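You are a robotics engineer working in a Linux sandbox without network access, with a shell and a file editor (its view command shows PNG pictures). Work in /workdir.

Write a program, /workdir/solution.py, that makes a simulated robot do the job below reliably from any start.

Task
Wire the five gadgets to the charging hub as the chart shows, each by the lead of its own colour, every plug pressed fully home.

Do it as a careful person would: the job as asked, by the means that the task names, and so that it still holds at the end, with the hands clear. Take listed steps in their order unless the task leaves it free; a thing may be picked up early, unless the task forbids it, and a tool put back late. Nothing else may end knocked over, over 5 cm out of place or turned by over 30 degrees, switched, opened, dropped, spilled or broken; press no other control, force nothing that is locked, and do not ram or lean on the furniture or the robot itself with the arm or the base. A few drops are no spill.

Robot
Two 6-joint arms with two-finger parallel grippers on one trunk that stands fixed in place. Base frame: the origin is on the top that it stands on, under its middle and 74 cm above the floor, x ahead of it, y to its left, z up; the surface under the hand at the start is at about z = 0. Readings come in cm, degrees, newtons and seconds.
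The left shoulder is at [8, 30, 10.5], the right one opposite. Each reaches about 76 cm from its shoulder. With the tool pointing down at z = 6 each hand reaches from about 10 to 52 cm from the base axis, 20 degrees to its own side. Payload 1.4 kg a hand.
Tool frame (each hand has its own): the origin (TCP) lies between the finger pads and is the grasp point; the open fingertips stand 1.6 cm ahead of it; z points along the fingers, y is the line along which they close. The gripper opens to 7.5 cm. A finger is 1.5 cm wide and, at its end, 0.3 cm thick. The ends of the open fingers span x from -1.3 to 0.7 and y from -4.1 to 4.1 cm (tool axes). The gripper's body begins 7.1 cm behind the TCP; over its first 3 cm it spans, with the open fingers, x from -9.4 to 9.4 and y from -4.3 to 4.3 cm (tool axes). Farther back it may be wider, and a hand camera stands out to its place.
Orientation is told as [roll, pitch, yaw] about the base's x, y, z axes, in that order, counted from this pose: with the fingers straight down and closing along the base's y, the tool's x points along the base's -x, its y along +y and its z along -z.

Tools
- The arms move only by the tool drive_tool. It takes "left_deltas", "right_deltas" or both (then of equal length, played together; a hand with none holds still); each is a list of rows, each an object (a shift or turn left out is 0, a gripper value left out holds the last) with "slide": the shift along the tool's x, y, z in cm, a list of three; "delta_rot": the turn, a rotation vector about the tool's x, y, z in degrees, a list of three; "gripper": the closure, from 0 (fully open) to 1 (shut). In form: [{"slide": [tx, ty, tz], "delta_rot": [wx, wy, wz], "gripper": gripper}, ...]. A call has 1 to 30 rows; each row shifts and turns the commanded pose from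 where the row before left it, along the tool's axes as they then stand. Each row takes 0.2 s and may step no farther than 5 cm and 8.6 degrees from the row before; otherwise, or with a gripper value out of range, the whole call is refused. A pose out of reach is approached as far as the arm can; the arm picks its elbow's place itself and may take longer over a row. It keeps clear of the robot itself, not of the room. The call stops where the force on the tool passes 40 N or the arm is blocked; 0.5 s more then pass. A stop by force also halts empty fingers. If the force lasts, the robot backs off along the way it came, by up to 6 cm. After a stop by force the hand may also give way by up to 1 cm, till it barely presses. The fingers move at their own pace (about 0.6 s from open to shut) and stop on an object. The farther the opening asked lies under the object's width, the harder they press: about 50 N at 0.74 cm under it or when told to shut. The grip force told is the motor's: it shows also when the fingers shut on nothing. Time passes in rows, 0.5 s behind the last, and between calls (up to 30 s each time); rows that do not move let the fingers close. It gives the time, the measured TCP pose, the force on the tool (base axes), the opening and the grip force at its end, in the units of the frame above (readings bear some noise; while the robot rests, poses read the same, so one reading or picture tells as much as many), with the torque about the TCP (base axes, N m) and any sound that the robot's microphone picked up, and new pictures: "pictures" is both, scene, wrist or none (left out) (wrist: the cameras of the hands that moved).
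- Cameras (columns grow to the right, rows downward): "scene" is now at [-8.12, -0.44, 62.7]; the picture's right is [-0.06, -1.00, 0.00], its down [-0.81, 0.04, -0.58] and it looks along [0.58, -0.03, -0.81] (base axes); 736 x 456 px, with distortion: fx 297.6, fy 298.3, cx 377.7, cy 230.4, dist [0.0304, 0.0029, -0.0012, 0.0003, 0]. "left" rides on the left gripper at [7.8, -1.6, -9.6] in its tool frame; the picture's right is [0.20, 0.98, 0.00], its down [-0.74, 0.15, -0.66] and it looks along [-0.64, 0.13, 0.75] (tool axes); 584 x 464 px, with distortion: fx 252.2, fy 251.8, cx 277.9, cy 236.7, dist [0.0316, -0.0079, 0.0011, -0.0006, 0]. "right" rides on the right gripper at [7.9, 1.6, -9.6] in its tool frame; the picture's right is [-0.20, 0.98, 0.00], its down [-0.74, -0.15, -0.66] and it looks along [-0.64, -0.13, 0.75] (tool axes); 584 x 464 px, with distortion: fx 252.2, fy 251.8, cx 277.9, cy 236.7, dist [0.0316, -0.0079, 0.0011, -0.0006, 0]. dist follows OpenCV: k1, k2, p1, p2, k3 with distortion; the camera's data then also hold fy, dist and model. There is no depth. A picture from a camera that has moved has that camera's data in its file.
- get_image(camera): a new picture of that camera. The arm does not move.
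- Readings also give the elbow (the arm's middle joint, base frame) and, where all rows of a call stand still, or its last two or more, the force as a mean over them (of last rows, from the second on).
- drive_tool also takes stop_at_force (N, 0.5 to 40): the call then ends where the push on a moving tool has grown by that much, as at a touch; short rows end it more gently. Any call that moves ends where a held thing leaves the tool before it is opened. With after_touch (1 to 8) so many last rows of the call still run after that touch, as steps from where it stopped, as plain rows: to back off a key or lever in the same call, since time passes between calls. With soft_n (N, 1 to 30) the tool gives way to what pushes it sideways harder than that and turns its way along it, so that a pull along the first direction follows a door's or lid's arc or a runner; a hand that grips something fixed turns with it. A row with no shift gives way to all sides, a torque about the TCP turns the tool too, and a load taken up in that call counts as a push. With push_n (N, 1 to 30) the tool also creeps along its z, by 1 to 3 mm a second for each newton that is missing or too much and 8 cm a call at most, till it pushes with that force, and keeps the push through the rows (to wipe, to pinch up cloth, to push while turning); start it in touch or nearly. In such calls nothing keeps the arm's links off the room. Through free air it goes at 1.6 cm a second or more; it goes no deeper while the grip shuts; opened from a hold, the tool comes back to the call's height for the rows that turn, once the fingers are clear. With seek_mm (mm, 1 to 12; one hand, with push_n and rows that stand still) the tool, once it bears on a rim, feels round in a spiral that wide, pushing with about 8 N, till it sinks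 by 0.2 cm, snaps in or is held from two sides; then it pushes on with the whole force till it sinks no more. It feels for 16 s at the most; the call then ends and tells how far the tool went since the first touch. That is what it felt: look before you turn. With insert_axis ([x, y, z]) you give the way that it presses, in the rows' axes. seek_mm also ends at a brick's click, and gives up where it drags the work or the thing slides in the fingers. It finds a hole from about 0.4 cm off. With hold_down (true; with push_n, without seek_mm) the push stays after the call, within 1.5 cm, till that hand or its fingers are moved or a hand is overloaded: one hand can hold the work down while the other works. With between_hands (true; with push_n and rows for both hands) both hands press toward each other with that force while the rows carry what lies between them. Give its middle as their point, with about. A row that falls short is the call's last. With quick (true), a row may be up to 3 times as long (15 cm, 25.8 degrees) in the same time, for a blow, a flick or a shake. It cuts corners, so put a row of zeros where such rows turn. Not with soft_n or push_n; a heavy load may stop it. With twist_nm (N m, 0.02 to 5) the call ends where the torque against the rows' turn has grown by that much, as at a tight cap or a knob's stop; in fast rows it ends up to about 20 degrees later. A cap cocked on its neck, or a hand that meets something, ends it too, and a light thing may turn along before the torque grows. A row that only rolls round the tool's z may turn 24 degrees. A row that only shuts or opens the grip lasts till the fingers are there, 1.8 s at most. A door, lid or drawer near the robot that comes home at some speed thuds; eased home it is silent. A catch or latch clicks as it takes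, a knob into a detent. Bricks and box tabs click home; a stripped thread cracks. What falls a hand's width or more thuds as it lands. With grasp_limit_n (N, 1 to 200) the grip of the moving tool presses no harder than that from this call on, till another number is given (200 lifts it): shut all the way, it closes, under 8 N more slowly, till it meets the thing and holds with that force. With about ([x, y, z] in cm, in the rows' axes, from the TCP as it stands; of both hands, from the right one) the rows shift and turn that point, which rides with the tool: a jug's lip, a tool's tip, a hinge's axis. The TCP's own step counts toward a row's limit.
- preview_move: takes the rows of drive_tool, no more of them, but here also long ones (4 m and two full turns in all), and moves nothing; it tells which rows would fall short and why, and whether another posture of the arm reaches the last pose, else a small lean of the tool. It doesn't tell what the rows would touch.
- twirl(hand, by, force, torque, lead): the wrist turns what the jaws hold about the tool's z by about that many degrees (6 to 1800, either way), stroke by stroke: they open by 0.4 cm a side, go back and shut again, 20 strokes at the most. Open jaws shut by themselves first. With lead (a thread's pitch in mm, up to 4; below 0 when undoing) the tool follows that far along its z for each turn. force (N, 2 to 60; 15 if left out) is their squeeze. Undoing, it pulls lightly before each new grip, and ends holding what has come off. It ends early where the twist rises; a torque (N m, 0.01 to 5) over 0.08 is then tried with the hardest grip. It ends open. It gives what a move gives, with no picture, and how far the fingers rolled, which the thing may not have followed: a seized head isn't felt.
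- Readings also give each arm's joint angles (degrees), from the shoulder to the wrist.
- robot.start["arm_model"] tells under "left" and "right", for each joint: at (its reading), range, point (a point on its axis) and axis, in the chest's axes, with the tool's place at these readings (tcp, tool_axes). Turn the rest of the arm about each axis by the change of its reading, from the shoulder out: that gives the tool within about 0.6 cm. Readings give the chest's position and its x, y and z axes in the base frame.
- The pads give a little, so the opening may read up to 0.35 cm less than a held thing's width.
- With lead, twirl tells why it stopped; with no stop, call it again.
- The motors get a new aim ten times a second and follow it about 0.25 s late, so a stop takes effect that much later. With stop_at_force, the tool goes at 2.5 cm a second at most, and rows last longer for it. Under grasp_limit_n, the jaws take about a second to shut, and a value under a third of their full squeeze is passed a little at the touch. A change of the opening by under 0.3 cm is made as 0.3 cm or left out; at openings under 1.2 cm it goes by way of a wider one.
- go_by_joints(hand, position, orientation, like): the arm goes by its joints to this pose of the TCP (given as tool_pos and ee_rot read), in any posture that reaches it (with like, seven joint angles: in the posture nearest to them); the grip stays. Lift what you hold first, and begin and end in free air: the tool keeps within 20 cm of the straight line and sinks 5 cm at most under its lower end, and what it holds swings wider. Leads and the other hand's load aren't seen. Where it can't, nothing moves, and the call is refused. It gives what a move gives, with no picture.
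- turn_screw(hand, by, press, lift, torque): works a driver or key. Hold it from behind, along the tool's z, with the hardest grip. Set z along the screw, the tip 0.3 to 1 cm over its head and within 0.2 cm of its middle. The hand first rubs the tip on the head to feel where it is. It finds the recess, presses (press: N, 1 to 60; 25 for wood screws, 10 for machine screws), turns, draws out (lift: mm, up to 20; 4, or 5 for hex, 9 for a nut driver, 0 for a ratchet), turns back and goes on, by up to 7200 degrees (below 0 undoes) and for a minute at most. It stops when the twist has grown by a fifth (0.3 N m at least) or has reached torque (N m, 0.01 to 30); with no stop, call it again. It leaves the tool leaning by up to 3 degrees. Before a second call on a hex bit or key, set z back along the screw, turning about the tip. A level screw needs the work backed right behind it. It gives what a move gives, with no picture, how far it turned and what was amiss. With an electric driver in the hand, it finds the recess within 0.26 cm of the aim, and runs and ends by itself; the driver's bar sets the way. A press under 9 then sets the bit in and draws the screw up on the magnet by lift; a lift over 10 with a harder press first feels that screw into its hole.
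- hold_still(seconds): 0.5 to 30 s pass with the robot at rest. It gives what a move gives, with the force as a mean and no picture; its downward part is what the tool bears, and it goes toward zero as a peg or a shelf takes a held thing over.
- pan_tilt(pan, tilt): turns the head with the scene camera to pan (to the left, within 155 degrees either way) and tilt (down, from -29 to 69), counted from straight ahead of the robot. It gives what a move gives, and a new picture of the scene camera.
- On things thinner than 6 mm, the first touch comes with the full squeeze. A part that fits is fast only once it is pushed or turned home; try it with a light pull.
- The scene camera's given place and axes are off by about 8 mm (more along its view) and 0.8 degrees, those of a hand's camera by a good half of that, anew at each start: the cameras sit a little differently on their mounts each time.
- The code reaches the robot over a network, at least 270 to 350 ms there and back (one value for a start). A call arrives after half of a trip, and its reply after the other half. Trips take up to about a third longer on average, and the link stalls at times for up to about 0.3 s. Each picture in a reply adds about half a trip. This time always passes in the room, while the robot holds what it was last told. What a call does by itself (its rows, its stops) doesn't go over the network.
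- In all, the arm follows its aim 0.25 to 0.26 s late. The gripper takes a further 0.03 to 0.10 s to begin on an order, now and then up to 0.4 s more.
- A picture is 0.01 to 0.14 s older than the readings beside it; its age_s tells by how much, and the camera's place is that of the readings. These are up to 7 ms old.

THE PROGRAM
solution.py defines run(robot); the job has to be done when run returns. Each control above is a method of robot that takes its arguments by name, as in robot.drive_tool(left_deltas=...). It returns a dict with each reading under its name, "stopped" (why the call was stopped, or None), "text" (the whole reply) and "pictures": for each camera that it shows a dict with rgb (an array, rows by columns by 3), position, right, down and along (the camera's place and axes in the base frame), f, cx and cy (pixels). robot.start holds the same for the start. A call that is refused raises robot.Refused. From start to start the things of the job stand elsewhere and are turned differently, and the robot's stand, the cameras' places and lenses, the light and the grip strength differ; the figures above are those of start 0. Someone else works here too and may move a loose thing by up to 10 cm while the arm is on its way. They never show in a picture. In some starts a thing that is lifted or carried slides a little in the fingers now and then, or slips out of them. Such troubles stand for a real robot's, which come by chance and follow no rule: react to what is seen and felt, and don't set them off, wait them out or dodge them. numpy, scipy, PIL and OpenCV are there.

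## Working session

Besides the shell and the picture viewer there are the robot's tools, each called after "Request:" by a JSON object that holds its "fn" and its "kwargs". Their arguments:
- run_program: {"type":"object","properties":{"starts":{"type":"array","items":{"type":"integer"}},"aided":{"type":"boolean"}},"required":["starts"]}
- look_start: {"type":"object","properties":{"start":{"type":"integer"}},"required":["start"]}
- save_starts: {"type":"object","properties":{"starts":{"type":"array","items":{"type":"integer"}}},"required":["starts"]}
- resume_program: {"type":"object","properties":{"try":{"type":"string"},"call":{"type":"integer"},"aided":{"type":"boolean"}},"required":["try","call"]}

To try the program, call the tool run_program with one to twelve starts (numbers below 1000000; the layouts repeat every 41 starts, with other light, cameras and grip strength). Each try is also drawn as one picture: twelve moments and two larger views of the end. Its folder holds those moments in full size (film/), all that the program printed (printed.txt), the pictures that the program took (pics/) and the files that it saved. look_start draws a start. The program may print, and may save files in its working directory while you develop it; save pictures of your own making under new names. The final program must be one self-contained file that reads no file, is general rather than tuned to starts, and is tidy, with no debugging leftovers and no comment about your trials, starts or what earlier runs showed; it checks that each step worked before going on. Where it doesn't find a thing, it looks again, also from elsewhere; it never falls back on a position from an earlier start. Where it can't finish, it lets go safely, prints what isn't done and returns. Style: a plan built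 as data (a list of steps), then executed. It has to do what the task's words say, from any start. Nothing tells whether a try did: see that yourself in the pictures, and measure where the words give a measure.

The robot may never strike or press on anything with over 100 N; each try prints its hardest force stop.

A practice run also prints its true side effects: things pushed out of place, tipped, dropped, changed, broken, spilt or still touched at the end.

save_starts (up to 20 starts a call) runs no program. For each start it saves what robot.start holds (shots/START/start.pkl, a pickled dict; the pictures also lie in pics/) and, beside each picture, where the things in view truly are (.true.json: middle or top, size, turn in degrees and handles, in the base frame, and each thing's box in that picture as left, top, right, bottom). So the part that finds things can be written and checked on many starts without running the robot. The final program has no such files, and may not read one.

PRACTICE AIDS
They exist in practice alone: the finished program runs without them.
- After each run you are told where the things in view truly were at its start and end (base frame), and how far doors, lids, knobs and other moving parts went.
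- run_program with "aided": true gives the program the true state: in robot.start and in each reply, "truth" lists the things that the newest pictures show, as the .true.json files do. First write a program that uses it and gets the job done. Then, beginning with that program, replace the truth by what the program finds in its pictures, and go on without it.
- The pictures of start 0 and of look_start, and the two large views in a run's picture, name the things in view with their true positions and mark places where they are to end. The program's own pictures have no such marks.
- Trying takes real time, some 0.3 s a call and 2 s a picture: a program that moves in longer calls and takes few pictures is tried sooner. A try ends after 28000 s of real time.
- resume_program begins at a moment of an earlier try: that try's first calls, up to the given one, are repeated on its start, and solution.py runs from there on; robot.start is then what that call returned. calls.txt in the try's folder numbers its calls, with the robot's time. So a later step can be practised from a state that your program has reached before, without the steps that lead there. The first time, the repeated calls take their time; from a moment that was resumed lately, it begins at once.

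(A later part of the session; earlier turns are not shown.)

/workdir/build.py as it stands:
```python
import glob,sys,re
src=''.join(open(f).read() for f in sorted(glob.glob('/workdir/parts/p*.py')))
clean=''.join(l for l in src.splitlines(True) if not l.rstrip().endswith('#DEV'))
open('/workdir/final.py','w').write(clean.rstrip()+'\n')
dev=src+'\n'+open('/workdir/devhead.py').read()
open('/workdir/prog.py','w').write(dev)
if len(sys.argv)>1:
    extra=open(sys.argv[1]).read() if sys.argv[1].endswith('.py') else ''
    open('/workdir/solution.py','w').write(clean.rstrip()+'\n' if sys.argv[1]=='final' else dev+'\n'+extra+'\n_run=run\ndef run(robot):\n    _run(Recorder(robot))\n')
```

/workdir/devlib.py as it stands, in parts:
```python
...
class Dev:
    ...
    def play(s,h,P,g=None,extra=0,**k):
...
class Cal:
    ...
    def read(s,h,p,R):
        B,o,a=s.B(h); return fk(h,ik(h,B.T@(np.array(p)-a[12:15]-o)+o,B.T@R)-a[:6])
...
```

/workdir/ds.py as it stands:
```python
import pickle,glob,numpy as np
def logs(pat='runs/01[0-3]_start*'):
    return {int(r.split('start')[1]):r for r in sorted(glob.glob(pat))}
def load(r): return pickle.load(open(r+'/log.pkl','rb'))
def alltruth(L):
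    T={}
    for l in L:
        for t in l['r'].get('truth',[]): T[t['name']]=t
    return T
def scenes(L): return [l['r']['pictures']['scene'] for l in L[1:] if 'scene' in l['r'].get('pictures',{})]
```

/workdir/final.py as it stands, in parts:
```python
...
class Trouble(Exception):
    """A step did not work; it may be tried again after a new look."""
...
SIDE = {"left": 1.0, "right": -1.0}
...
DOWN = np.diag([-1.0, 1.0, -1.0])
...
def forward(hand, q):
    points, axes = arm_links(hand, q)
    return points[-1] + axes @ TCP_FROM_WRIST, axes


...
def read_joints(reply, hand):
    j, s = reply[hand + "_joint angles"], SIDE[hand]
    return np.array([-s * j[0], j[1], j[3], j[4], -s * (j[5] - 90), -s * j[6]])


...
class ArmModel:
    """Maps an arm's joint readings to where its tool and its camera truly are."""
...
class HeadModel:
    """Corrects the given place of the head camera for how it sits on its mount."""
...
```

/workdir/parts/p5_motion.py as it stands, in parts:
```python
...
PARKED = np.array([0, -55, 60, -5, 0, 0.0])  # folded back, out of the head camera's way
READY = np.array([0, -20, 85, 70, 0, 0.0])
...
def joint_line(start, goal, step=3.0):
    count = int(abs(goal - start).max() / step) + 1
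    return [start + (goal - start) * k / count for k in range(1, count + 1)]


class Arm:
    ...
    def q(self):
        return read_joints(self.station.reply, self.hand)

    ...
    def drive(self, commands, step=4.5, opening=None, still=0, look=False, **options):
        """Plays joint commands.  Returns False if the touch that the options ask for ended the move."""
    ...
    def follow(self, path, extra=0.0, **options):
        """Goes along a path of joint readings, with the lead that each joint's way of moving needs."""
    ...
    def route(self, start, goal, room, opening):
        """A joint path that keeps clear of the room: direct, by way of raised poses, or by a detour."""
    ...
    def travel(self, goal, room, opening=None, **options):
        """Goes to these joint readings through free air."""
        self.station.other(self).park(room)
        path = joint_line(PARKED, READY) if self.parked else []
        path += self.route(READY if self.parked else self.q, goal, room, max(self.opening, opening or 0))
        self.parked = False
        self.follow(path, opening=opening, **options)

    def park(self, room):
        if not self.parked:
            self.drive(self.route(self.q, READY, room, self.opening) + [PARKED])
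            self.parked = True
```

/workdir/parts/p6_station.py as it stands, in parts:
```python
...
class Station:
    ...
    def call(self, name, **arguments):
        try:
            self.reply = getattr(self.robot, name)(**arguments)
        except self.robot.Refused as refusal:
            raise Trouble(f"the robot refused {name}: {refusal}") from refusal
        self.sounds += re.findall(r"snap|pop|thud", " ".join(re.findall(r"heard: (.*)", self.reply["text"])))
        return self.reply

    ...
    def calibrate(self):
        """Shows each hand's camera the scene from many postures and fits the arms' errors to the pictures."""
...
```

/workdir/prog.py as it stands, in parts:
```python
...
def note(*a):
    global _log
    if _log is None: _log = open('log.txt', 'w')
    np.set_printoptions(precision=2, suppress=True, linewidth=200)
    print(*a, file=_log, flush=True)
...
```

Request:
{"fn": "run_program", "kwargs": {"starts": [53,54,55,56,59,60,63,66], "aided": true}}

```text
start 53: the program crashed; ended at 11 s after 2 calls; force stops 0; side effects: none; picture: runs/011_start53/film.png
truly, at the start (base frame, cm): red lead middle [9.9, 54.0, 0.2]; red wide plug middle [13.4, 67.1, 0.5], turned -24.0 degrees; red small plug middle [17.4, 65.3, 0.6], turned -24.0 degrees; blue lead middle [32.2, 57.3, 0.3]; blue wide plug middle [29.9, 64.1, 0.5], turned 4.0 degrees; blue small plug middle [34.3, 64.3, 0.5], turned 4.0 degrees; white lead middle [27.7, 44.3, 0.2]; white wide plug middle [27.0, 52.1, 0.5], turned 24.0 degrees; white small plug middle [31.0, 53.8, 0.5], turned 24.0 degrees; yellow lead middle [15.0, 16.1, 0.2]; yellow wide plug middle [13.2, 30.1, 0.5], turned -2.0 degrees; yellow small plug middle [17.6, 30.0, 0.6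], turned -2.0 degrees; green lead middle [30.4, 24.1, 0.2]; green wide plug middle [28.5, 39.0, 0.5], turned -1.0 degrees; green small plug middle [32.9, 38.8, 0.5], turned -1.0 degrees; wifi router middle [42.0, 28.7, 7.3], turned -77.0 degrees
truly, at the end (base frame, cm): red lead middle [9.9, 54.0, 0.2]; red wide plug middle [13.4, 67.1, 0.5], turned -24.0 degrees; red small plug middle [17.4, 65.3, 0.6], turned -24.0 degrees; blue lead middle [32.2, 57.3, 0.3]; blue wide plug middle [29.9, 64.1, 0.5], turned 4.0 degrees; blue small plug middle [34.3, 64.3, 0.5], turned 4.0 degrees; white lead middle [27.7, 44.3, 0.2]; white wide plug middle [27.0, 52.1, 0.5], turned 24.0 degrees; white small plug middle [31.0, 53.8, 0.5], turned 24.0 degrees; yellow lead middle [15.0, 16.1, 0.2]; yellow wide plug middle [13.2, 30.1, 0.5], turned -2.0 degrees; yellow small plug middle [17.6, 30.0, 0.6], turned -2.0 degrees; green lead middle [30.4, 24.1, 0.2]; green wide plug middle [28.5, 39.0, 0.5], turned -1.0 degrees; green small plug middle [32.9, 38.8, 0.5], turned -1.0 degrees
Traceback (most recent call last):
  File "solution.py", line 1019, in run
    _run(Recorder(robot))
    ~~~~^^^^^^^^^^^^^^^^^
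  File "solution.py", line 993, in run
    station.fold_arms()
    ~~~~~~~~~~~~~~~~~^^
  File "solution.py", line 937, in fold_arms
    arm.drive([arm.q + [0, -20, 5, 0, 0, 0], READY, PARKED])
    ~~~~~~~~~^^^^^^^^^^^^^^^^^^^^^^^^^^^^^^^^^^^^^^^^^^^^^^^
  File "solution.py", line 806, in drive
    raise Trouble(f"the {self.hand} arm stopped: {reply['stopped'] or 'it fell short'}")
<run_path>.Trouble: the right arm stopped: it fell short

start 54: the program ran to its end; ended at 97 s after 33 calls; force stops 0; side effects: none; picture: runs/011_start54/film.png
truly, at the start (base frame, cm): red lead middle [12.6, 56.6, 0.2]; red wide plug middle [9.1, 69.7, 0.5], turned 6.0 degrees; red small plug middle [13.5, 70.2, 0.6], turned 5.0 degrees; blue lead middle [34.4, 66.8, 0.2]; blue wide plug middle [30.6, 76.2, 0.5], turned 9.0 degrees; blue small plug middle [35.0, 76.8, 0.5], turned 9.0 degrees; white lead middle [27.9, 40.5, 0.2]; white wide plug middle [21.6, 48.3, 0.5], turned 26.0 degrees; white small plug middle [25.6, 50.2, 0.5], turned 26.0 degrees; yellow lead middle [22.1, 6.9, 0.2]; yellow wide plug middle [22.9, 20.9, 0.5], turned -12.0 degrees; yellow small plug middle [27.2, 20.0, 0.6], turned -12.0 degrees; green lead middle [32.8, 13.4, 0.2]; green wide plug middle [31.6, 28.1, 0.5], turned 2.0 degrees; green small plug middle [36.0, 28.2, 0.5], turned 2.0 degrees; wifi router middle [38.1, 38.3, 7.3], turned -57.0 degrees
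truly, at the end (base frame, cm): red lead middle [12.6, 56.6, 0.2]; red wide plug middle [9.1, 69.7, 0.5], turned 6.0 degrees; red small plug middle [13.5, 70.2, 0.6], turned 5.0 degrees; blue lead middle [34.4, 66.8, 0.2]; blue wide plug middle [30.6, 76.2, 0.5], turned 9.0 degrees; blue small plug middle [35.0, 76.8, 0.5], turned 9.0 degrees; white lead middle [27.9, 40.5, 0.2]; white wide plug middle [21.6, 48.3, 0.5], turned 26.0 degrees; white small plug middle [25.6, 50.2, 0.5], turned 26.0 degrees; yellow lead middle [22.1, 6.9, 0.2]; yellow wide plug middle [22.9, 20.9, 0.5], turned -12.0 degrees; yellow small plug middle [27.2, 20.0, 0.6], turned -12.0 degrees; green lead middle [32.8, 13.4, 0.2]; green wide plug middle [31.6, 28.1, 0.5], turned 2.0 degrees; green small plug middle [36.0, 28.2, 0.5], turned 2.0 degrees

start 55: the program ran to its end; ended at 89 s after 30 calls; force stops 0; side effects: none; picture: runs/011_start55/film.png
truly, at the start (base frame, cm): red lead middle [28.0, 13.5, 0.2]; red wide plug middle [19.7, 24.3, 0.5], turned 28.0 degrees; red small plug middle [23.6, 26.4, 0.6], turned 28.0 degrees; blue lead middle [41.2, 23.4, 0.2]; blue wide plug middle [41.4, 33.5, 0.5], turned -14.0 degrees; blue small plug middle [45.6, 32.4, 0.5], turned -14.0 degrees; white lead middle [17.9, -12.1, 0.2]; white wide plug middle [20.1, -2.3, 0.5], turned -25.0 degrees; white small plug middle [24.0, -4.3, 0.5], turned -25.0 degrees; yellow lead middle [19.3, -40.6, 0.2]; yellow wide plug middle [17.5, -26.7, 0.5], turned -2.0 degrees; yellow small plug middle [21.9, -26.8, 0.6], turned -2.0 degrees; green lead middle [38.3, -33.0, 0.2]; green wide plug middle [42.9, -22.7, 0.5], turned 19.0 degrees; green small plug middle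 [47.1, -21.4, 0.5], turned 19.0 degrees; emergency lantern middle [46.9, -32.4, 7.5], turned -82.0 degrees
truly, at the end (base frame, cm): red lead middle [28.0, 13.5, 0.2]; red wide plug middle [19.7, 24.3, 0.5], turned 28.0 degrees; red small plug middle [23.6, 26.4, 0.6], turned 28.0 degrees; blue lead middle [41.2, 23.4, 0.2]; blue wide plug middle [41.4, 33.5, 0.5], turned -14.0 degrees; blue small plug middle [45.6, 32.4, 0.5], turned -14.0 degrees; white lead middle [17.9, -12.1, 0.2]; white wide plug middle [20.1, -2.3, 0.5], turned -25.0 degrees; white small plug middle [24.0, -4.3, 0.5], turned -25.0 degrees; yellow lead middle [19.3, -40.6, 0.2]; yellow wide plug middle [17.5, -26.7, 0.5], turned -2.0 degrees; yellow small plug middle [21.9, -26.8, 0.6], turned -2.0 degrees; green lead middle [38.3, -33.0, 0.2]; green wide plug middle [42.9, -22.7, 0.5], turned 19.0 degrees; green small plug middle [47.1, -21.4, 0.5], turned 19.0 degrees

start 56: the program ran to its end; ended at 93 s after 32 calls; force stops 0; side effects: none; picture: runs/011_start56/film.png
truly, at the start (base frame, cm): red lead middle [25.1, 23.3, 0.2]; red wide plug middle [18.3, 35.1, 0.5], turned 21.0 degrees; red small plug middle [22.4, 36.7, 0.6], turned 21.0 degrees; blue lead middle [36.2, 29.9, 0.2]; blue wide plug middle [33.2, 37.5, 0.5], turned 38.0 degrees; blue small plug middle [36.7, 40.1, 0.5], turned 38.0 degrees; white lead middle [23.5, -11.8, 0.2]; white wide plug middle [17.9, -3.4, 0.5], turned 22.0 degrees; white small plug middle [22.1, -1.9, 0.5], turned 21.0 degrees; yellow lead middle [23.5, -27.1, 0.3]; yellow wide plug middle [20.1, -13.4, 0.5], turned 6.0 degrees; yellow small plug middle [24.5, -13.1, 0.6], turned 4.0 degrees; green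 lead middle [37.4, -12.3, 0.2]; green wide plug middle [32.1, 0.5, 0.5], turned 33.0 degrees; green small plug middle [35.8, 2.9, 0.5], turned 33.0 degrees; pocket radio middle [40.6, 26.2, 4.3], turned -85.0 degrees
truly, at the end (base frame, cm): red lead middle [25.1, 23.3, 0.2]; red wide plug middle [18.3, 35.1, 0.5], turned 21.0 degrees; red small plug middle [22.4, 36.7, 0.6], turned 21.0 degrees; blue lead middle [36.2, 29.9, 0.2]; blue wide plug middle [33.2, 37.5, 0.5], turned 38.0 degrees; blue small plug middle [36.7, 40.1, 0.5], turned 38.0 degrees; white lead middle [23.5, -11.8, 0.2]; white wide plug middle [17.9, -3.4, 0.5], turned 22.0 degrees; white small plug middle [22.1, -1.9, 0.5], turned 21.0 degrees; yellow lead middle [23.5, -27.1, 0.3]; yellow wide plug middle [20.1, -13.4, 0.5], turned 6.0 degrees; yellow small plug middle [24.5, -13.1, 0.6], turned 4.0 degrees; green lead middle [37.4, -12.3, 0.2]; green wide plug middle [32.1, 0.5, 0.5], turned 33.0 degrees; green small plug middle [35.8, 2.9, 0.5], turned 33.0 degrees

start 59: the program ran to its end; ended at 92 s after 32 calls; force stops 0; side effects: none; picture: runs/011_start59/film.png
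truly, at the start (base frame, cm): red lead middle [24.3, 20.4, 0.2]; red wide plug middle [23.9, 33.9, 0.5], turned -8.0 degrees; red small plug middle [28.3, 33.4, 0.6], turned -8.0 degrees; blue lead middle [37.9, 10.2, 0.2]; blue wide plug middle [32.5, 18.7, 0.5], turned 20.0 degrees; blue small plug middle [36.7, 20.1, 0.5], turned 20.0 degrees; white lead middle [21.1, -19.0, 0.2]; white wide plug middle [21.5, -8.9, 0.5], turned -15.0 degrees; white small plug middle [25.7, -10.2, 0.5], turned -15.0 degrees; yellow lead middle [27.4, -27.4, 0.3]; yellow wide plug middle [30.2, -14.3, 0.5], turned -10.0 degrees; yellow small plug middle [34.6, -15.0, 0.6], turned -10.0 degrees; green lead middle [32.0, -36.4, 0.2]; green wide plug middle [29.3, -21.8, 0.5], turned 7.0 degrees; green small plug middle [33.7, -21.4, 0.5], turned 7.0 degrees; pocket radio middle [44.7, 29.7, 4.3], turned -82.0 degrees
truly, at the end (base frame, cm): red lead middle [24.3, 20.4, 0.2]; red wide plug middle [23.9, 33.9, 0.5], turned -8.0 degrees; red small plug middle [28.3, 33.4, 0.6], turned -8.0 degrees; blue lead middle [37.9, 10.2, 0.2]; blue wide plug middle [32.5, 18.7, 0.5], turned 20.0 degrees; blue small plug middle [36.7, 20.1, 0.5], turned 20.0 degrees; white lead middle [21.1, -19.0, 0.2]; white wide plug middle [21.5, -8.9, 0.5], turned -15.0 degrees; white small plug middle [25.7, -10.2, 0.5], turned -15.0 degrees; yellow lead middle [27.4, -27.4, 0.3]; yellow wide plug middle [30.2, -14.3, 0.5], turned -10.0 degrees; yellow small plug middle [34.6, -15.0, 0.6], turned -10.0 degrees; green lead middle [32.0, -36.4, 0.2]; green wide plug middle [29.3, -21.8, 0.5], turned 7.0 degrees; green small plug middle [33.7, -21.4, 0.5], turned 7.0 degrees

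start 60: the program ran to its end; ended at 92 s after 32 calls; force stops 0; side effects: none; picture: runs/011_start60/film.png
truly, at the start (base frame, cm): red lead middle [16.0, 14.0, 0.2]; red wide plug middle [15.0, 27.5, 0.5], turned -5.0 degrees; red small plug middle [19.3, 27.2, 0.6], turned -5.0 degrees; blue lead middle [29.7, 17.9, 0.2]; blue wide plug middle [30.4, 28.0, 0.5], turned -17.0 degrees; blue small plug middle [34.6, 26.6, 0.5], turned -17.0 degrees; white lead middle [29.2, -12.4, 0.2]; white wide plug middle [23.9, -3.8, 0.5], turned 19.0 degrees; white small plug middle [28.1, -2.5, 0.5], turned 19.0 degrees; yellow lead middle [23.2, -41.4, 0.3]; yellow wide plug middle [22.5, -27.4, 0.5], turned -6.0 degrees; yellow small plug middle [26.9, -27.8, 0.6], turned -6.0 degrees; green lead middle [35.7, -19.6, 0.2]; green wide plug middle [34.9, -6.2, 0.5], turned 21.0 degrees; green small plug middle [39.0, -4.7, 0.5], turned 21.0 degrees; pocket radio middle [45.6, 21.2, 4.3], turned -74.0 degrees
truly, at the end (base frame, cm): red lead middle [16.0, 14.0, 0.2]; red wide plug middle [15.0, 27.5, 0.5], turned -5.0 degrees; red small plug middle [19.3, 27.2, 0.6], turned -5.0 degrees; blue lead middle [29.7, 17.9, 0.2]; blue wide plug middle [30.4, 28.0, 0.5], turned -17.0 degrees; blue small plug middle [34.6, 26.6, 0.5], turned -17.0 degrees; white lead middle [29.2, -12.4, 0.2]; white wide plug middle [23.9, -3.8, 0.5], turned 19.0 degrees; white small plug middle [28.1, -2.5, 0.5], turned 19.0 degrees; yellow lead middle [23.2, -41.4, 0.3]; yellow wide plug middle [22.5, -27.4, 0.5], turned -6.0 degrees; yellow small plug middle [26.9, -27.8, 0.6], turned -6.0 degrees; green lead middle [35.7, -19.6, 0.2]; green wide plug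 middle [34.9, -6.2, 0.5], turned 21.0 degrees; green small plug middle [39.0, -4.7, 0.5], turned 21.0 degrees

start 63: the program crashed; ended at 61 s after 21 calls; force stops 0; side effects: none; picture: runs/011_start63/film.png
truly, at the start (base frame, cm): red lead middle [19.4, 41.1, 0.3]; red wide plug middle [16.4, 54.9, 0.5], turned 6.0 degrees; red small plug middle [21.1, 54.1, 0.6], turned 7.0 degrees; blue lead middle [26.6, 39.0, 0.4]; blue wide plug middle [31.1, 47.8, 0.5], turned -37.0 degrees; blue small plug middle [34.0, 45.8, 0.5], turned -38.0 degrees; white lead middle [21.7, 10.7, 0.2]; white wide plug middle [18.3, 20.5, 0.5], turned -2.0 degrees; white small plug middle [22.7, 20.2, 0.5], turned -2.0 degrees; yellow lead middle [9.7, -6.6, 0.2]; yellow wide plug middle [16.0, 6.0, 0.5], turned -36.0 degrees; yellow small plug middle [19.6, 3.4, 0.6], turned -35.0 degrees; green lead middle [31.3, 5.4, 0.2]; green wide plug middle [36.1, 19.6, 0.5], turned -27.0 degrees; green small plug middle [39.9, 17.5, 0.5], turned -27.0 degrees; battery pack middle [46.3, 41.5, 6.9], turned -78.0 degrees
truly, at the end (base frame, cm): red lead middle [19.4, 41.1, 0.3]; red wide plug middle [16.4, 54.9, 0.5], turned 6.0 degrees; red small plug middle [21.1, 54.1, 0.6], turned 7.0 degrees; blue lead middle [26.6, 39.0, 0.4]; blue wide plug middle [31.1, 47.8, 0.5], turned -37.0 degrees; blue small plug middle [34.0, 45.8, 0.5], turned -38.0 degrees; white lead middle [21.7, 10.7, 0.2]; white wide plug middle [18.3, 20.5, 0.5], turned -2.0 degrees; white small plug middle [22.7, 20.2, 0.5], turned -2.0 degrees; yellow lead middle [9.7, -6.6, 0.2]; yellow wide plug middle [16.0, 6.0, 0.5], turned -36.0 degrees; yellow small plug middle [19.6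, 3.4, 0.6], turned -35.0 degrees; green lead middle [31.3, 5.4, 0.2]; green wide plug middle [36.1, 19.6, 0.5], turned -27.0 degrees; green small plug middle [39.9, 17.5, 0.5], turned -27.0 degrees
Traceback (most recent call last):
  File "solution.py", line 1019, in run
    _run(Recorder(robot))
    ~~~~^^^^^^^^^^^^^^^^^
  File "solution.py", line 996, in run
    station.calibrate()
    ~~~~~~~~~~~~~~~~~^^
  File "solution.py", line 985, in calibrate
    arm.travel(goals[0], room, look=True)
    ~~~~~~~~~~^^^^^^^^^^^^^^^^^^^^^^^^^^^
  File "solution.py", line 880, in travel
    self.follow(path, opening=opening, **options)
    ~~~~~~~~~~~^^^^^^^^^^^^^^^^^^^^^^^^^^^^^^^^^^
  File "solution.py", line 823, in follow
    arrived = self.drive(commands, **options)
  File "solution.py", line 806, in drive
    raise Trouble(f"the {self.hand} arm stopped: {reply['stopped'] or 'it fell short'}")
<run_path>.Trouble: the right arm stopped: it fell short

start 66: the program crashed; ended at 11 s after 2 calls; force stops 0; side effects: none; picture: runs/011_start66/film.png
truly, at the start (base frame, cm): red lead middle [22.7, 18.3, 0.2]; red wide plug middle [13.5, 28.0, 0.5], turned 21.0 degrees; red small plug middle [17.6, 29.6, 0.6], turned 21.0 degrees; blue lead middle [36.8, 35.3, 0.2]; blue wide plug middle [40.5, 43.9, 0.5], turned -23.0 degrees; blue small plug middle [44.5, 42.0, 0.5], turned -23.0 degrees; white lead middle [20.5, -1.3, 0.2]; white wide plug middle [21.5, 8.8, 0.5], turned -18.0 degrees; white small plug middle [25.6, 7.2, 0.5], turned -18.0 degrees; yellow lead middle [28.8, -29.8, 0.2]; yellow wide plug middle [20.5, -18.4, 0.5], turned 27.0 degrees; yellow small plug middle [24.4, -16.4, 0.6], turned 27.0 degrees; green lead middle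 [37.3, -26.5, 0.2]; green wide plug middle [35.0, -11.8, 0.5], turned 3.0 degrees; green small plug middle [39.4, -11.7, 0.5], turned 3.0 degrees; pocket radio middle [42.3, 31.5, 4.3], turned -104.0 degrees
truly, at the end (base frame, cm): red lead middle [22.7, 18.3, 0.2]; red wide plug middle [13.5, 28.0, 0.5], turned 21.0 degrees; red small plug middle [17.6, 29.6, 0.6], turned 21.0 degrees; blue lead middle [36.8, 35.3, 0.2]; blue wide plug middle [40.5, 43.9, 0.5], turned -23.0 degrees; blue small plug middle [44.5, 42.0, 0.5], turned -23.0 degrees; white lead middle [20.5, -1.3, 0.2]; white wide plug middle [21.5, 8.8, 0.5], turned -18.0 degrees; white small plug middle [25.6, 7.2, 0.5], turned -18.0 degrees; yellow lead middle [28.8, -29.8, 0.2]; yellow wide plug middle [20.5, -18.4, 0.5], turned 27.0 degrees; yellow small plug middle [24.4, -16.4, 0.6], turned 27.0 degrees; green lead middle [37.3, -26.5, 0.2]; green wide plug middle [35.0, -11.8, 0.5], turned 3.0 degrees; green small plug middle [39.4, -11.7, 0.5], turned 3.0 degrees
Traceback (most recent call last):
  File "solution.py", line 1019, in run
    _run(Recorder(robot))
    ~~~~^^^^^^^^^^^^^^^^^
  File "solution.py", line 993, in run
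    station.fold_arms()
    ~~~~~~~~~~~~~~~~~^^
  File "solution.py", line 937, in fold_arms
    arm.drive([arm.q + [0, -20, 5, 0, 0, 0], READY, PARKED])
    ~~~~~~~~~^^^^^^^^^^^^^^^^^^^^^^^^^^^^^^^^^^^^^^^^^^^^^^^
  File "solution.py", line 806, in drive
    raise Trouble(f"the {self.hand} arm stopped: {reply['stopped'] or 'it fell short'}")
<run_path>.Trouble: the right arm stopped: it fell short
```

```bash
cd /workdir && cat >> ds.py <<'E'
def calls(r):
    out=[]
    with open(r+'/calls.pkl','rb') as f:
        while True:
            try: out.append(pickle.load(f))
            except EOFError: return out
E
for s in 53 63 66; do tail -2 runs/011_start$s/log.txt | cut -c1-500; done; python3 - <<'E'
from ds import *
for s in (53,63,66):
    c=calls(f'runs/011_start{s}'); print(c[-1][2]['right_joint angles'],c[-2][2]['right_joint angles'],len(c[-1][1]['right_deltas']))
E
grep -h '^[lr] ' runs/011_start54/log.txt | cut -c1-90 | head -16
```

```text
#2 t=10.6  ## ["right hand out of reach, approached as far as the arm can: row 18 (row 18: the arm can't take that pose from this posture; short by 1.8 cm and 3.0 degrees)"]
r 28 [ 23.63 -30.21  61.37] [  9.3 -16.4 -12.3 -35.2   8.   -4.3] [ 0.4 -0.7  0. ] 7.49
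#21 t=60.6  right ## ["right hand out of reach, approached as far as the arm can: row 10 (row 10: the arm can't take that pose from this posture; short by 2.1 cm and 4.0 degrees)"]
r 27 [ 21.9  -30.22  63.02] [42.4 29.1  9.3 53.  -5.2  2.6] [0.1 0.4 1.4] 7.5
#2 t=10.6  ## ["right hand out of reach, approached as far as the arm can: row 18 (row 18: the arm can't take that pose from this posture; short by 0.9 cm and 2.0 degrees)"]
r 28 [ 23.54 -29.61  61.57] [-13.5 -16.2 -12.7 -34.1 -11.3   6.2] [-0.4  0.5 -1.7] 7.5
[-9.3, -38.6, 0.0, 72.3, 30.2, 82.0, 4.3] [0.6, 25.4, 0.0, 73.9, 81.7, 89.5, 0.1] 28
[6.0, -40.3, 0.0, 72.8, 26.6, 95.7, -3.1] [-0.4, -54.3, 0.0, 59.4, -3.8, 89.9, 0.2] 27
[13.5, -38.8, 0.0, 72.7, 29.1, 101.3, -6.2] [0.5, 4.1, 0.0, 100.2, 76.5, 89.4, 0.6] 28
l 27 [-12.18  29.9   74.66] [ 0.  -0.5  0.2 -1.2 -0.3  0.2] [-1.  -1.6  2.6] 7.49
r 28 [-12.07 -29.95  74.84] [ 0.  -0.9  0.4 -0.8  0.2  0.1] [ 0.6 -0.9  0.3] 7.49
l 24 [30.33 39.01 26.79] [ 0.2  0.4 -0.9  0.4  0.3  0.1] [-1.  -1.5 -2.3] 7.49
l 5 [38.05 26.74 23.09] [-0.2  0.4 -0.7 -0.2 -0.4 -0.2] [-1.6  0.8 -1.6] 7.49
l 5 [41.82 42.92 23.05] [ 0.1  0.3 -0.4  0.5  0.2  0.2] [-2.7 -1.7 -3. ] 7.49
l 5 [31.35 51.19 22.92] [ 0.  -1.2  1.3 -0.8  0.5  0.4] [1.9 1.8 1.5] 7.49
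l 4 [28.44 42.73 19.87] [-0.3 -0.4  0.4 -0.4 -0.4 -0.3] [1.6 1.9 2.3] 7.49
l 5 [24.92 44.66 10.99] [ 0.1  0.2  0.4 -0.4  0.7  0.4] [ 1.1 -1.2  1.5] 7.49
l 7 [27.57 37.68  9.13] [-0.3 -0.   0.5 -0.8 -0.5 -0.5] [1.4 0.3 1. ] 7.49
l 6 [27.53 37.71 13.92] [ 0.2  0.3 -0.5 -0.   0.2  0.3] [-1.7 -1.4 -0.8] 7.49
l 6 [30.12 28.77 10.97] [-0.2 -0.6  0.8 -0.6 -0.8 -0.2] [ 2.  -0.1  1.7] 7.49
l 9 [33.77 33.93 21.02] [-0.4  0.3  0.7 -0.6  0.1  0. ] [-0.5 -0.9 -0.5] 7.49
l 9 [32.71 43.87 31.05] [ 0.2  0.2 -0.4  0.4 -0.4 -0.4] [-2.2 -0.6 -3.4] 7.49
l 27 [-11.91  30.07  74.71] [ 0.  -0.5 -0.5 -0.4  0.2 -0.1] [ 0.4 -0.3  0.3] 7.49
r 27 [ 23.51 -10.61  26.97] [ 0.4  0.7 -1.   1.1  0.5  0.6] [ 0.4 -1.  -0.6] 7.49
r 5 [ 35.56 -17.53  23.1 ] [-0.3  0.6 -0.6 -0.5 -0.5 -0.6] [-1.8 -0.4 -1.8] 7.49
```

```bash
cd /workdir && python3 - <<'E'
s=open('parts/p5_motion.py').read()
s=s.replace('''        path = joint_line(PARKED, READY) if self.parked else []
        path += self.route(READY if self.parked else self.q, goal, room, max(self.opening, opening or 0))
        self.parked = False
        self.follow(path, opening=opening, **options)

    def park(self, room):
        if not self.parked:
            self.drive(self.route(self.q, READY, room, self.opening) + [PARKED])
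            self.parked = True
''','''        if self.parked:
            self.fold(READY)
        self.follow(self.route(self.q, goal, room, max(self.opening, opening or 0)), opening=opening, **options)

    def fold(self, q):
        """Goes between READY and PARKED.  The wrist passes over the arm's base, which only a joint move can."""
        position, axes = forward(self.hand, q)
        orientation = Rotation.from_matrix(axes @ DOWN).as_euler("xyz", degrees=True)
        self.station.call("go_by_joints", hand=self.hand, position=position.tolist(), orientation=orientation.tolist(),
                          like=[0.0, q[1], 0.0, q[2], q[3], 90.0, 0.0])
        note("fold", self.q)  #DEV
        if abs(self.q - q).max() > 10:
            self.told = self.q
            raise Trouble(f"the {self.hand} arm did not fold")
        self.told, self.parked = q, q is PARKED

    def park(self, room):
        if not self.parked:
            self.drive(self.route(self.q, READY, room, self.opening))
            self.fold(PARKED)
''')
open('parts/p5_motion.py','w').write(s)
s=open('parts/p6_station.py').read()
s=s.replace('''READY, PARKED])
            arm.parked = True
''','''READY])
            arm.fold(PARKED)
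''')
open('parts/p6_station.py','w').write(s)
E
python3 build.py dev; cat > t_cal.py <<'E'
import sys,time; from prog import *; from ds import *
np.set_printoptions(precision=2,suppress=True,linewidth=200)
def shots_of(C):
    M={h:ArmModel(h,C[0][2]) for h in SIDE}; M['scene']=HeadModel(); S=[]
    for n,k,r in C[1:]:
        for c,p in (r.get('pictures') or {}).items():
            S.append((M[c],p,p) if c=='scene' else (M[c],read_joints(r,c),p))
    return M,S[3:]
def truths(C): return {t['name']:t for n,k,r in C for t in r.get('truth',[])}
if __name__=='__main__':
  for run_ in sys.argv[1:]:
    C=calls(run_); M,S=shots_of(C); t=time.process_time(); n=calibrate(S); play,n,P,tab,good=calibrate.debug
    print(run_,'t %.1f'%(time.process_time()-t),n,'table',tab.sum(),np.percentile(P[tab,2],[10,50,90]),'play',play[4:].std(0))
    for h,m in M.items(): print('  ',h,m.errors)
    pickle.dump({h:m.errors for h,m in M.items()},open(run_+'/cal.pkl','wb'))
E
python3 t_cal.py runs/011_start{54,55,56,59,60}
```

```text
runs/011_start54 t 20.4 [1143 1365 1472 1621 1014  917 1128 1321  367  690  605  473  866  540 1127  367  929 1094 1047  240  332  308   76  825  695] table 254 [-0.36  0.02  0.39] play [0.07 0.08 0.13 0.03 0.02 0.02]
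   left [-0.63  0.48  0.03  0.31 -2.46  0.19  0.17 -0.08  0.03  0.35 -0.11 -0.91  0.15 -0.29 -0.23 -0.18 -0.76]
   right [ 0.42  0.43 -0.23 -1.8   1.23  1.09 -0.25  0.16 -0.13 -0.06  0.38 -0.34 -0.82 -0.2  -0.12 -0.04 -0.39]
   scene [-0.06  0.18 -0.1  -0.36  0.76  1.15]
runs/011_start55 t 18.7 [1794 2026 1828 1738 1359 1507  820 1286  188  320 1127 1647 1934 1025  827 1565 1798  950 1554  457  308 1253 1217] table 280 [-0.31  0.05  0.33] play [0.07 0.06 0.14 0.04 0.03 0.02]
   left [-0.06 -0.04 -0.12 -0.82 -0.7  -0.4   0.2   0.06 -0.03 -0.28  0.08 -0.3  -0.41 -0.24 -0.14  0.37 -0.18]
   right [-0.03  0.29 -0.26  0.87  0.36  2.37 -0.05 -0.21 -0.02 -0.18  0.13 -0.52  0.16 -0.1  -0.27 -0.12 -0.44]
   scene [ 0.31 -0.52  0.14 -0.57 -0.49  2.5 ]
runs/011_start56 t 17.0 [1518 1621 1639 1717 1518 1185  911 1568  290 1597  729 1024  749 1425 1528  709  984 1188 1395  890 1208  634  222 1144  885] table 303 [-0.37  0.01  0.29] play [0.07 0.07 0.13 0.03 0.03 0.02]
   left [ 0.75  0.18 -0.18 -2.05  2.16  4.96 -0.09  0.02  0.05 -0.79  0.21  0.19 -0.82 -0.12 -0.1   0.31 -0.39]
   right [ 0.32  0.67 -0.27 -2.11  1.45 -2.35  0.16 -0.31 -0.08 -0.38  0.06  0.28 -0.73  0.41 -0.13  0.11 -0.6 ]
   scene [ 0.15 -0.2  -0.51  0.4   0.73  2.52]
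runs/011_start59 t 18.8 [1716 1807 1888 1928 1560  903  895 1738  399 1633  607  736  811 1454 1592  877 1205 1537 1589  977 1324  469  197 1395 1123] table 457 [-0.38  0.02  0.37] play [0.07 0.08 0.14 0.02 0.03 0.02]
   left [ 0.39 -0.13 -0.33  2.01  0.39 -2.79 -0.22  0.03 -0.05  0.4  -0.05 -0.69  0.45  0.19 -0.68  0.27 -0.55]
   right [-0.24  0.48 -0.12 -1.89 -1.56  1.59 -0.2  -0.27 -0.05 -0.27  0.16 -0.03 -0.71 -0.29 -0.51  0.01 -1.06]
   scene [-0.54  0.41 -0.9  -0.45 -0.08 -0.71]
runs/011_start60 t 18.7 [1405 1480 1424 1387 1200  816  615 1286  230 1168  243  667  546 1104 1435  647  701 1067 1352  685 1267  506  213  948  762] table 389 [-0.3   0.01  0.37] play [0.07 0.06 0.15 0.03 0.03 0.02]
   left [ 0.79 -0.14  0.26 -0.69  2.68 -2.36 -0.12  0.14 -0.22 -0.51  0.54 -0.33 -0.22  0.61 -0.04  0.45 -0.19]
   right [-1.01 -0.    0.23  3.52 -2.94  3.6   0.06 -0.1   0.12 -0.69 -0.24 -0.47  1.45 -0.36 -0.45 -0.38 -0.43]
   scene [0.57 0.8  0.47 0.81 0.13 1.03]
```

```bash
cd /workdir && ls && wc -l parts/*
```

```text
F0.pkl
V0.pkl
__pycache__
build.py
cal0.pkl
cal0.py
calls.pkl
devhead.py
devlib.py
ds.py
faces.py
fake.py
final.py
fiterr.py
gauge2.py
geo.py
kin.py
last.py
log.txt
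mont.py
parts
pics
prog.py
runs
sfm.py
shots
show.sh
solution.py
start0
t2.py
t_cal.py
t_sur.py
tips.py
tr.py
v
   21 parts/p0_head.py
  177 parts/p1_kin.py
  184 parts/p2_view.py
  311 parts/p3_things.py
  204 parts/p5_motion.py
  103 parts/p6_station.py
    7 parts/p8_run.py
 1007 total
```

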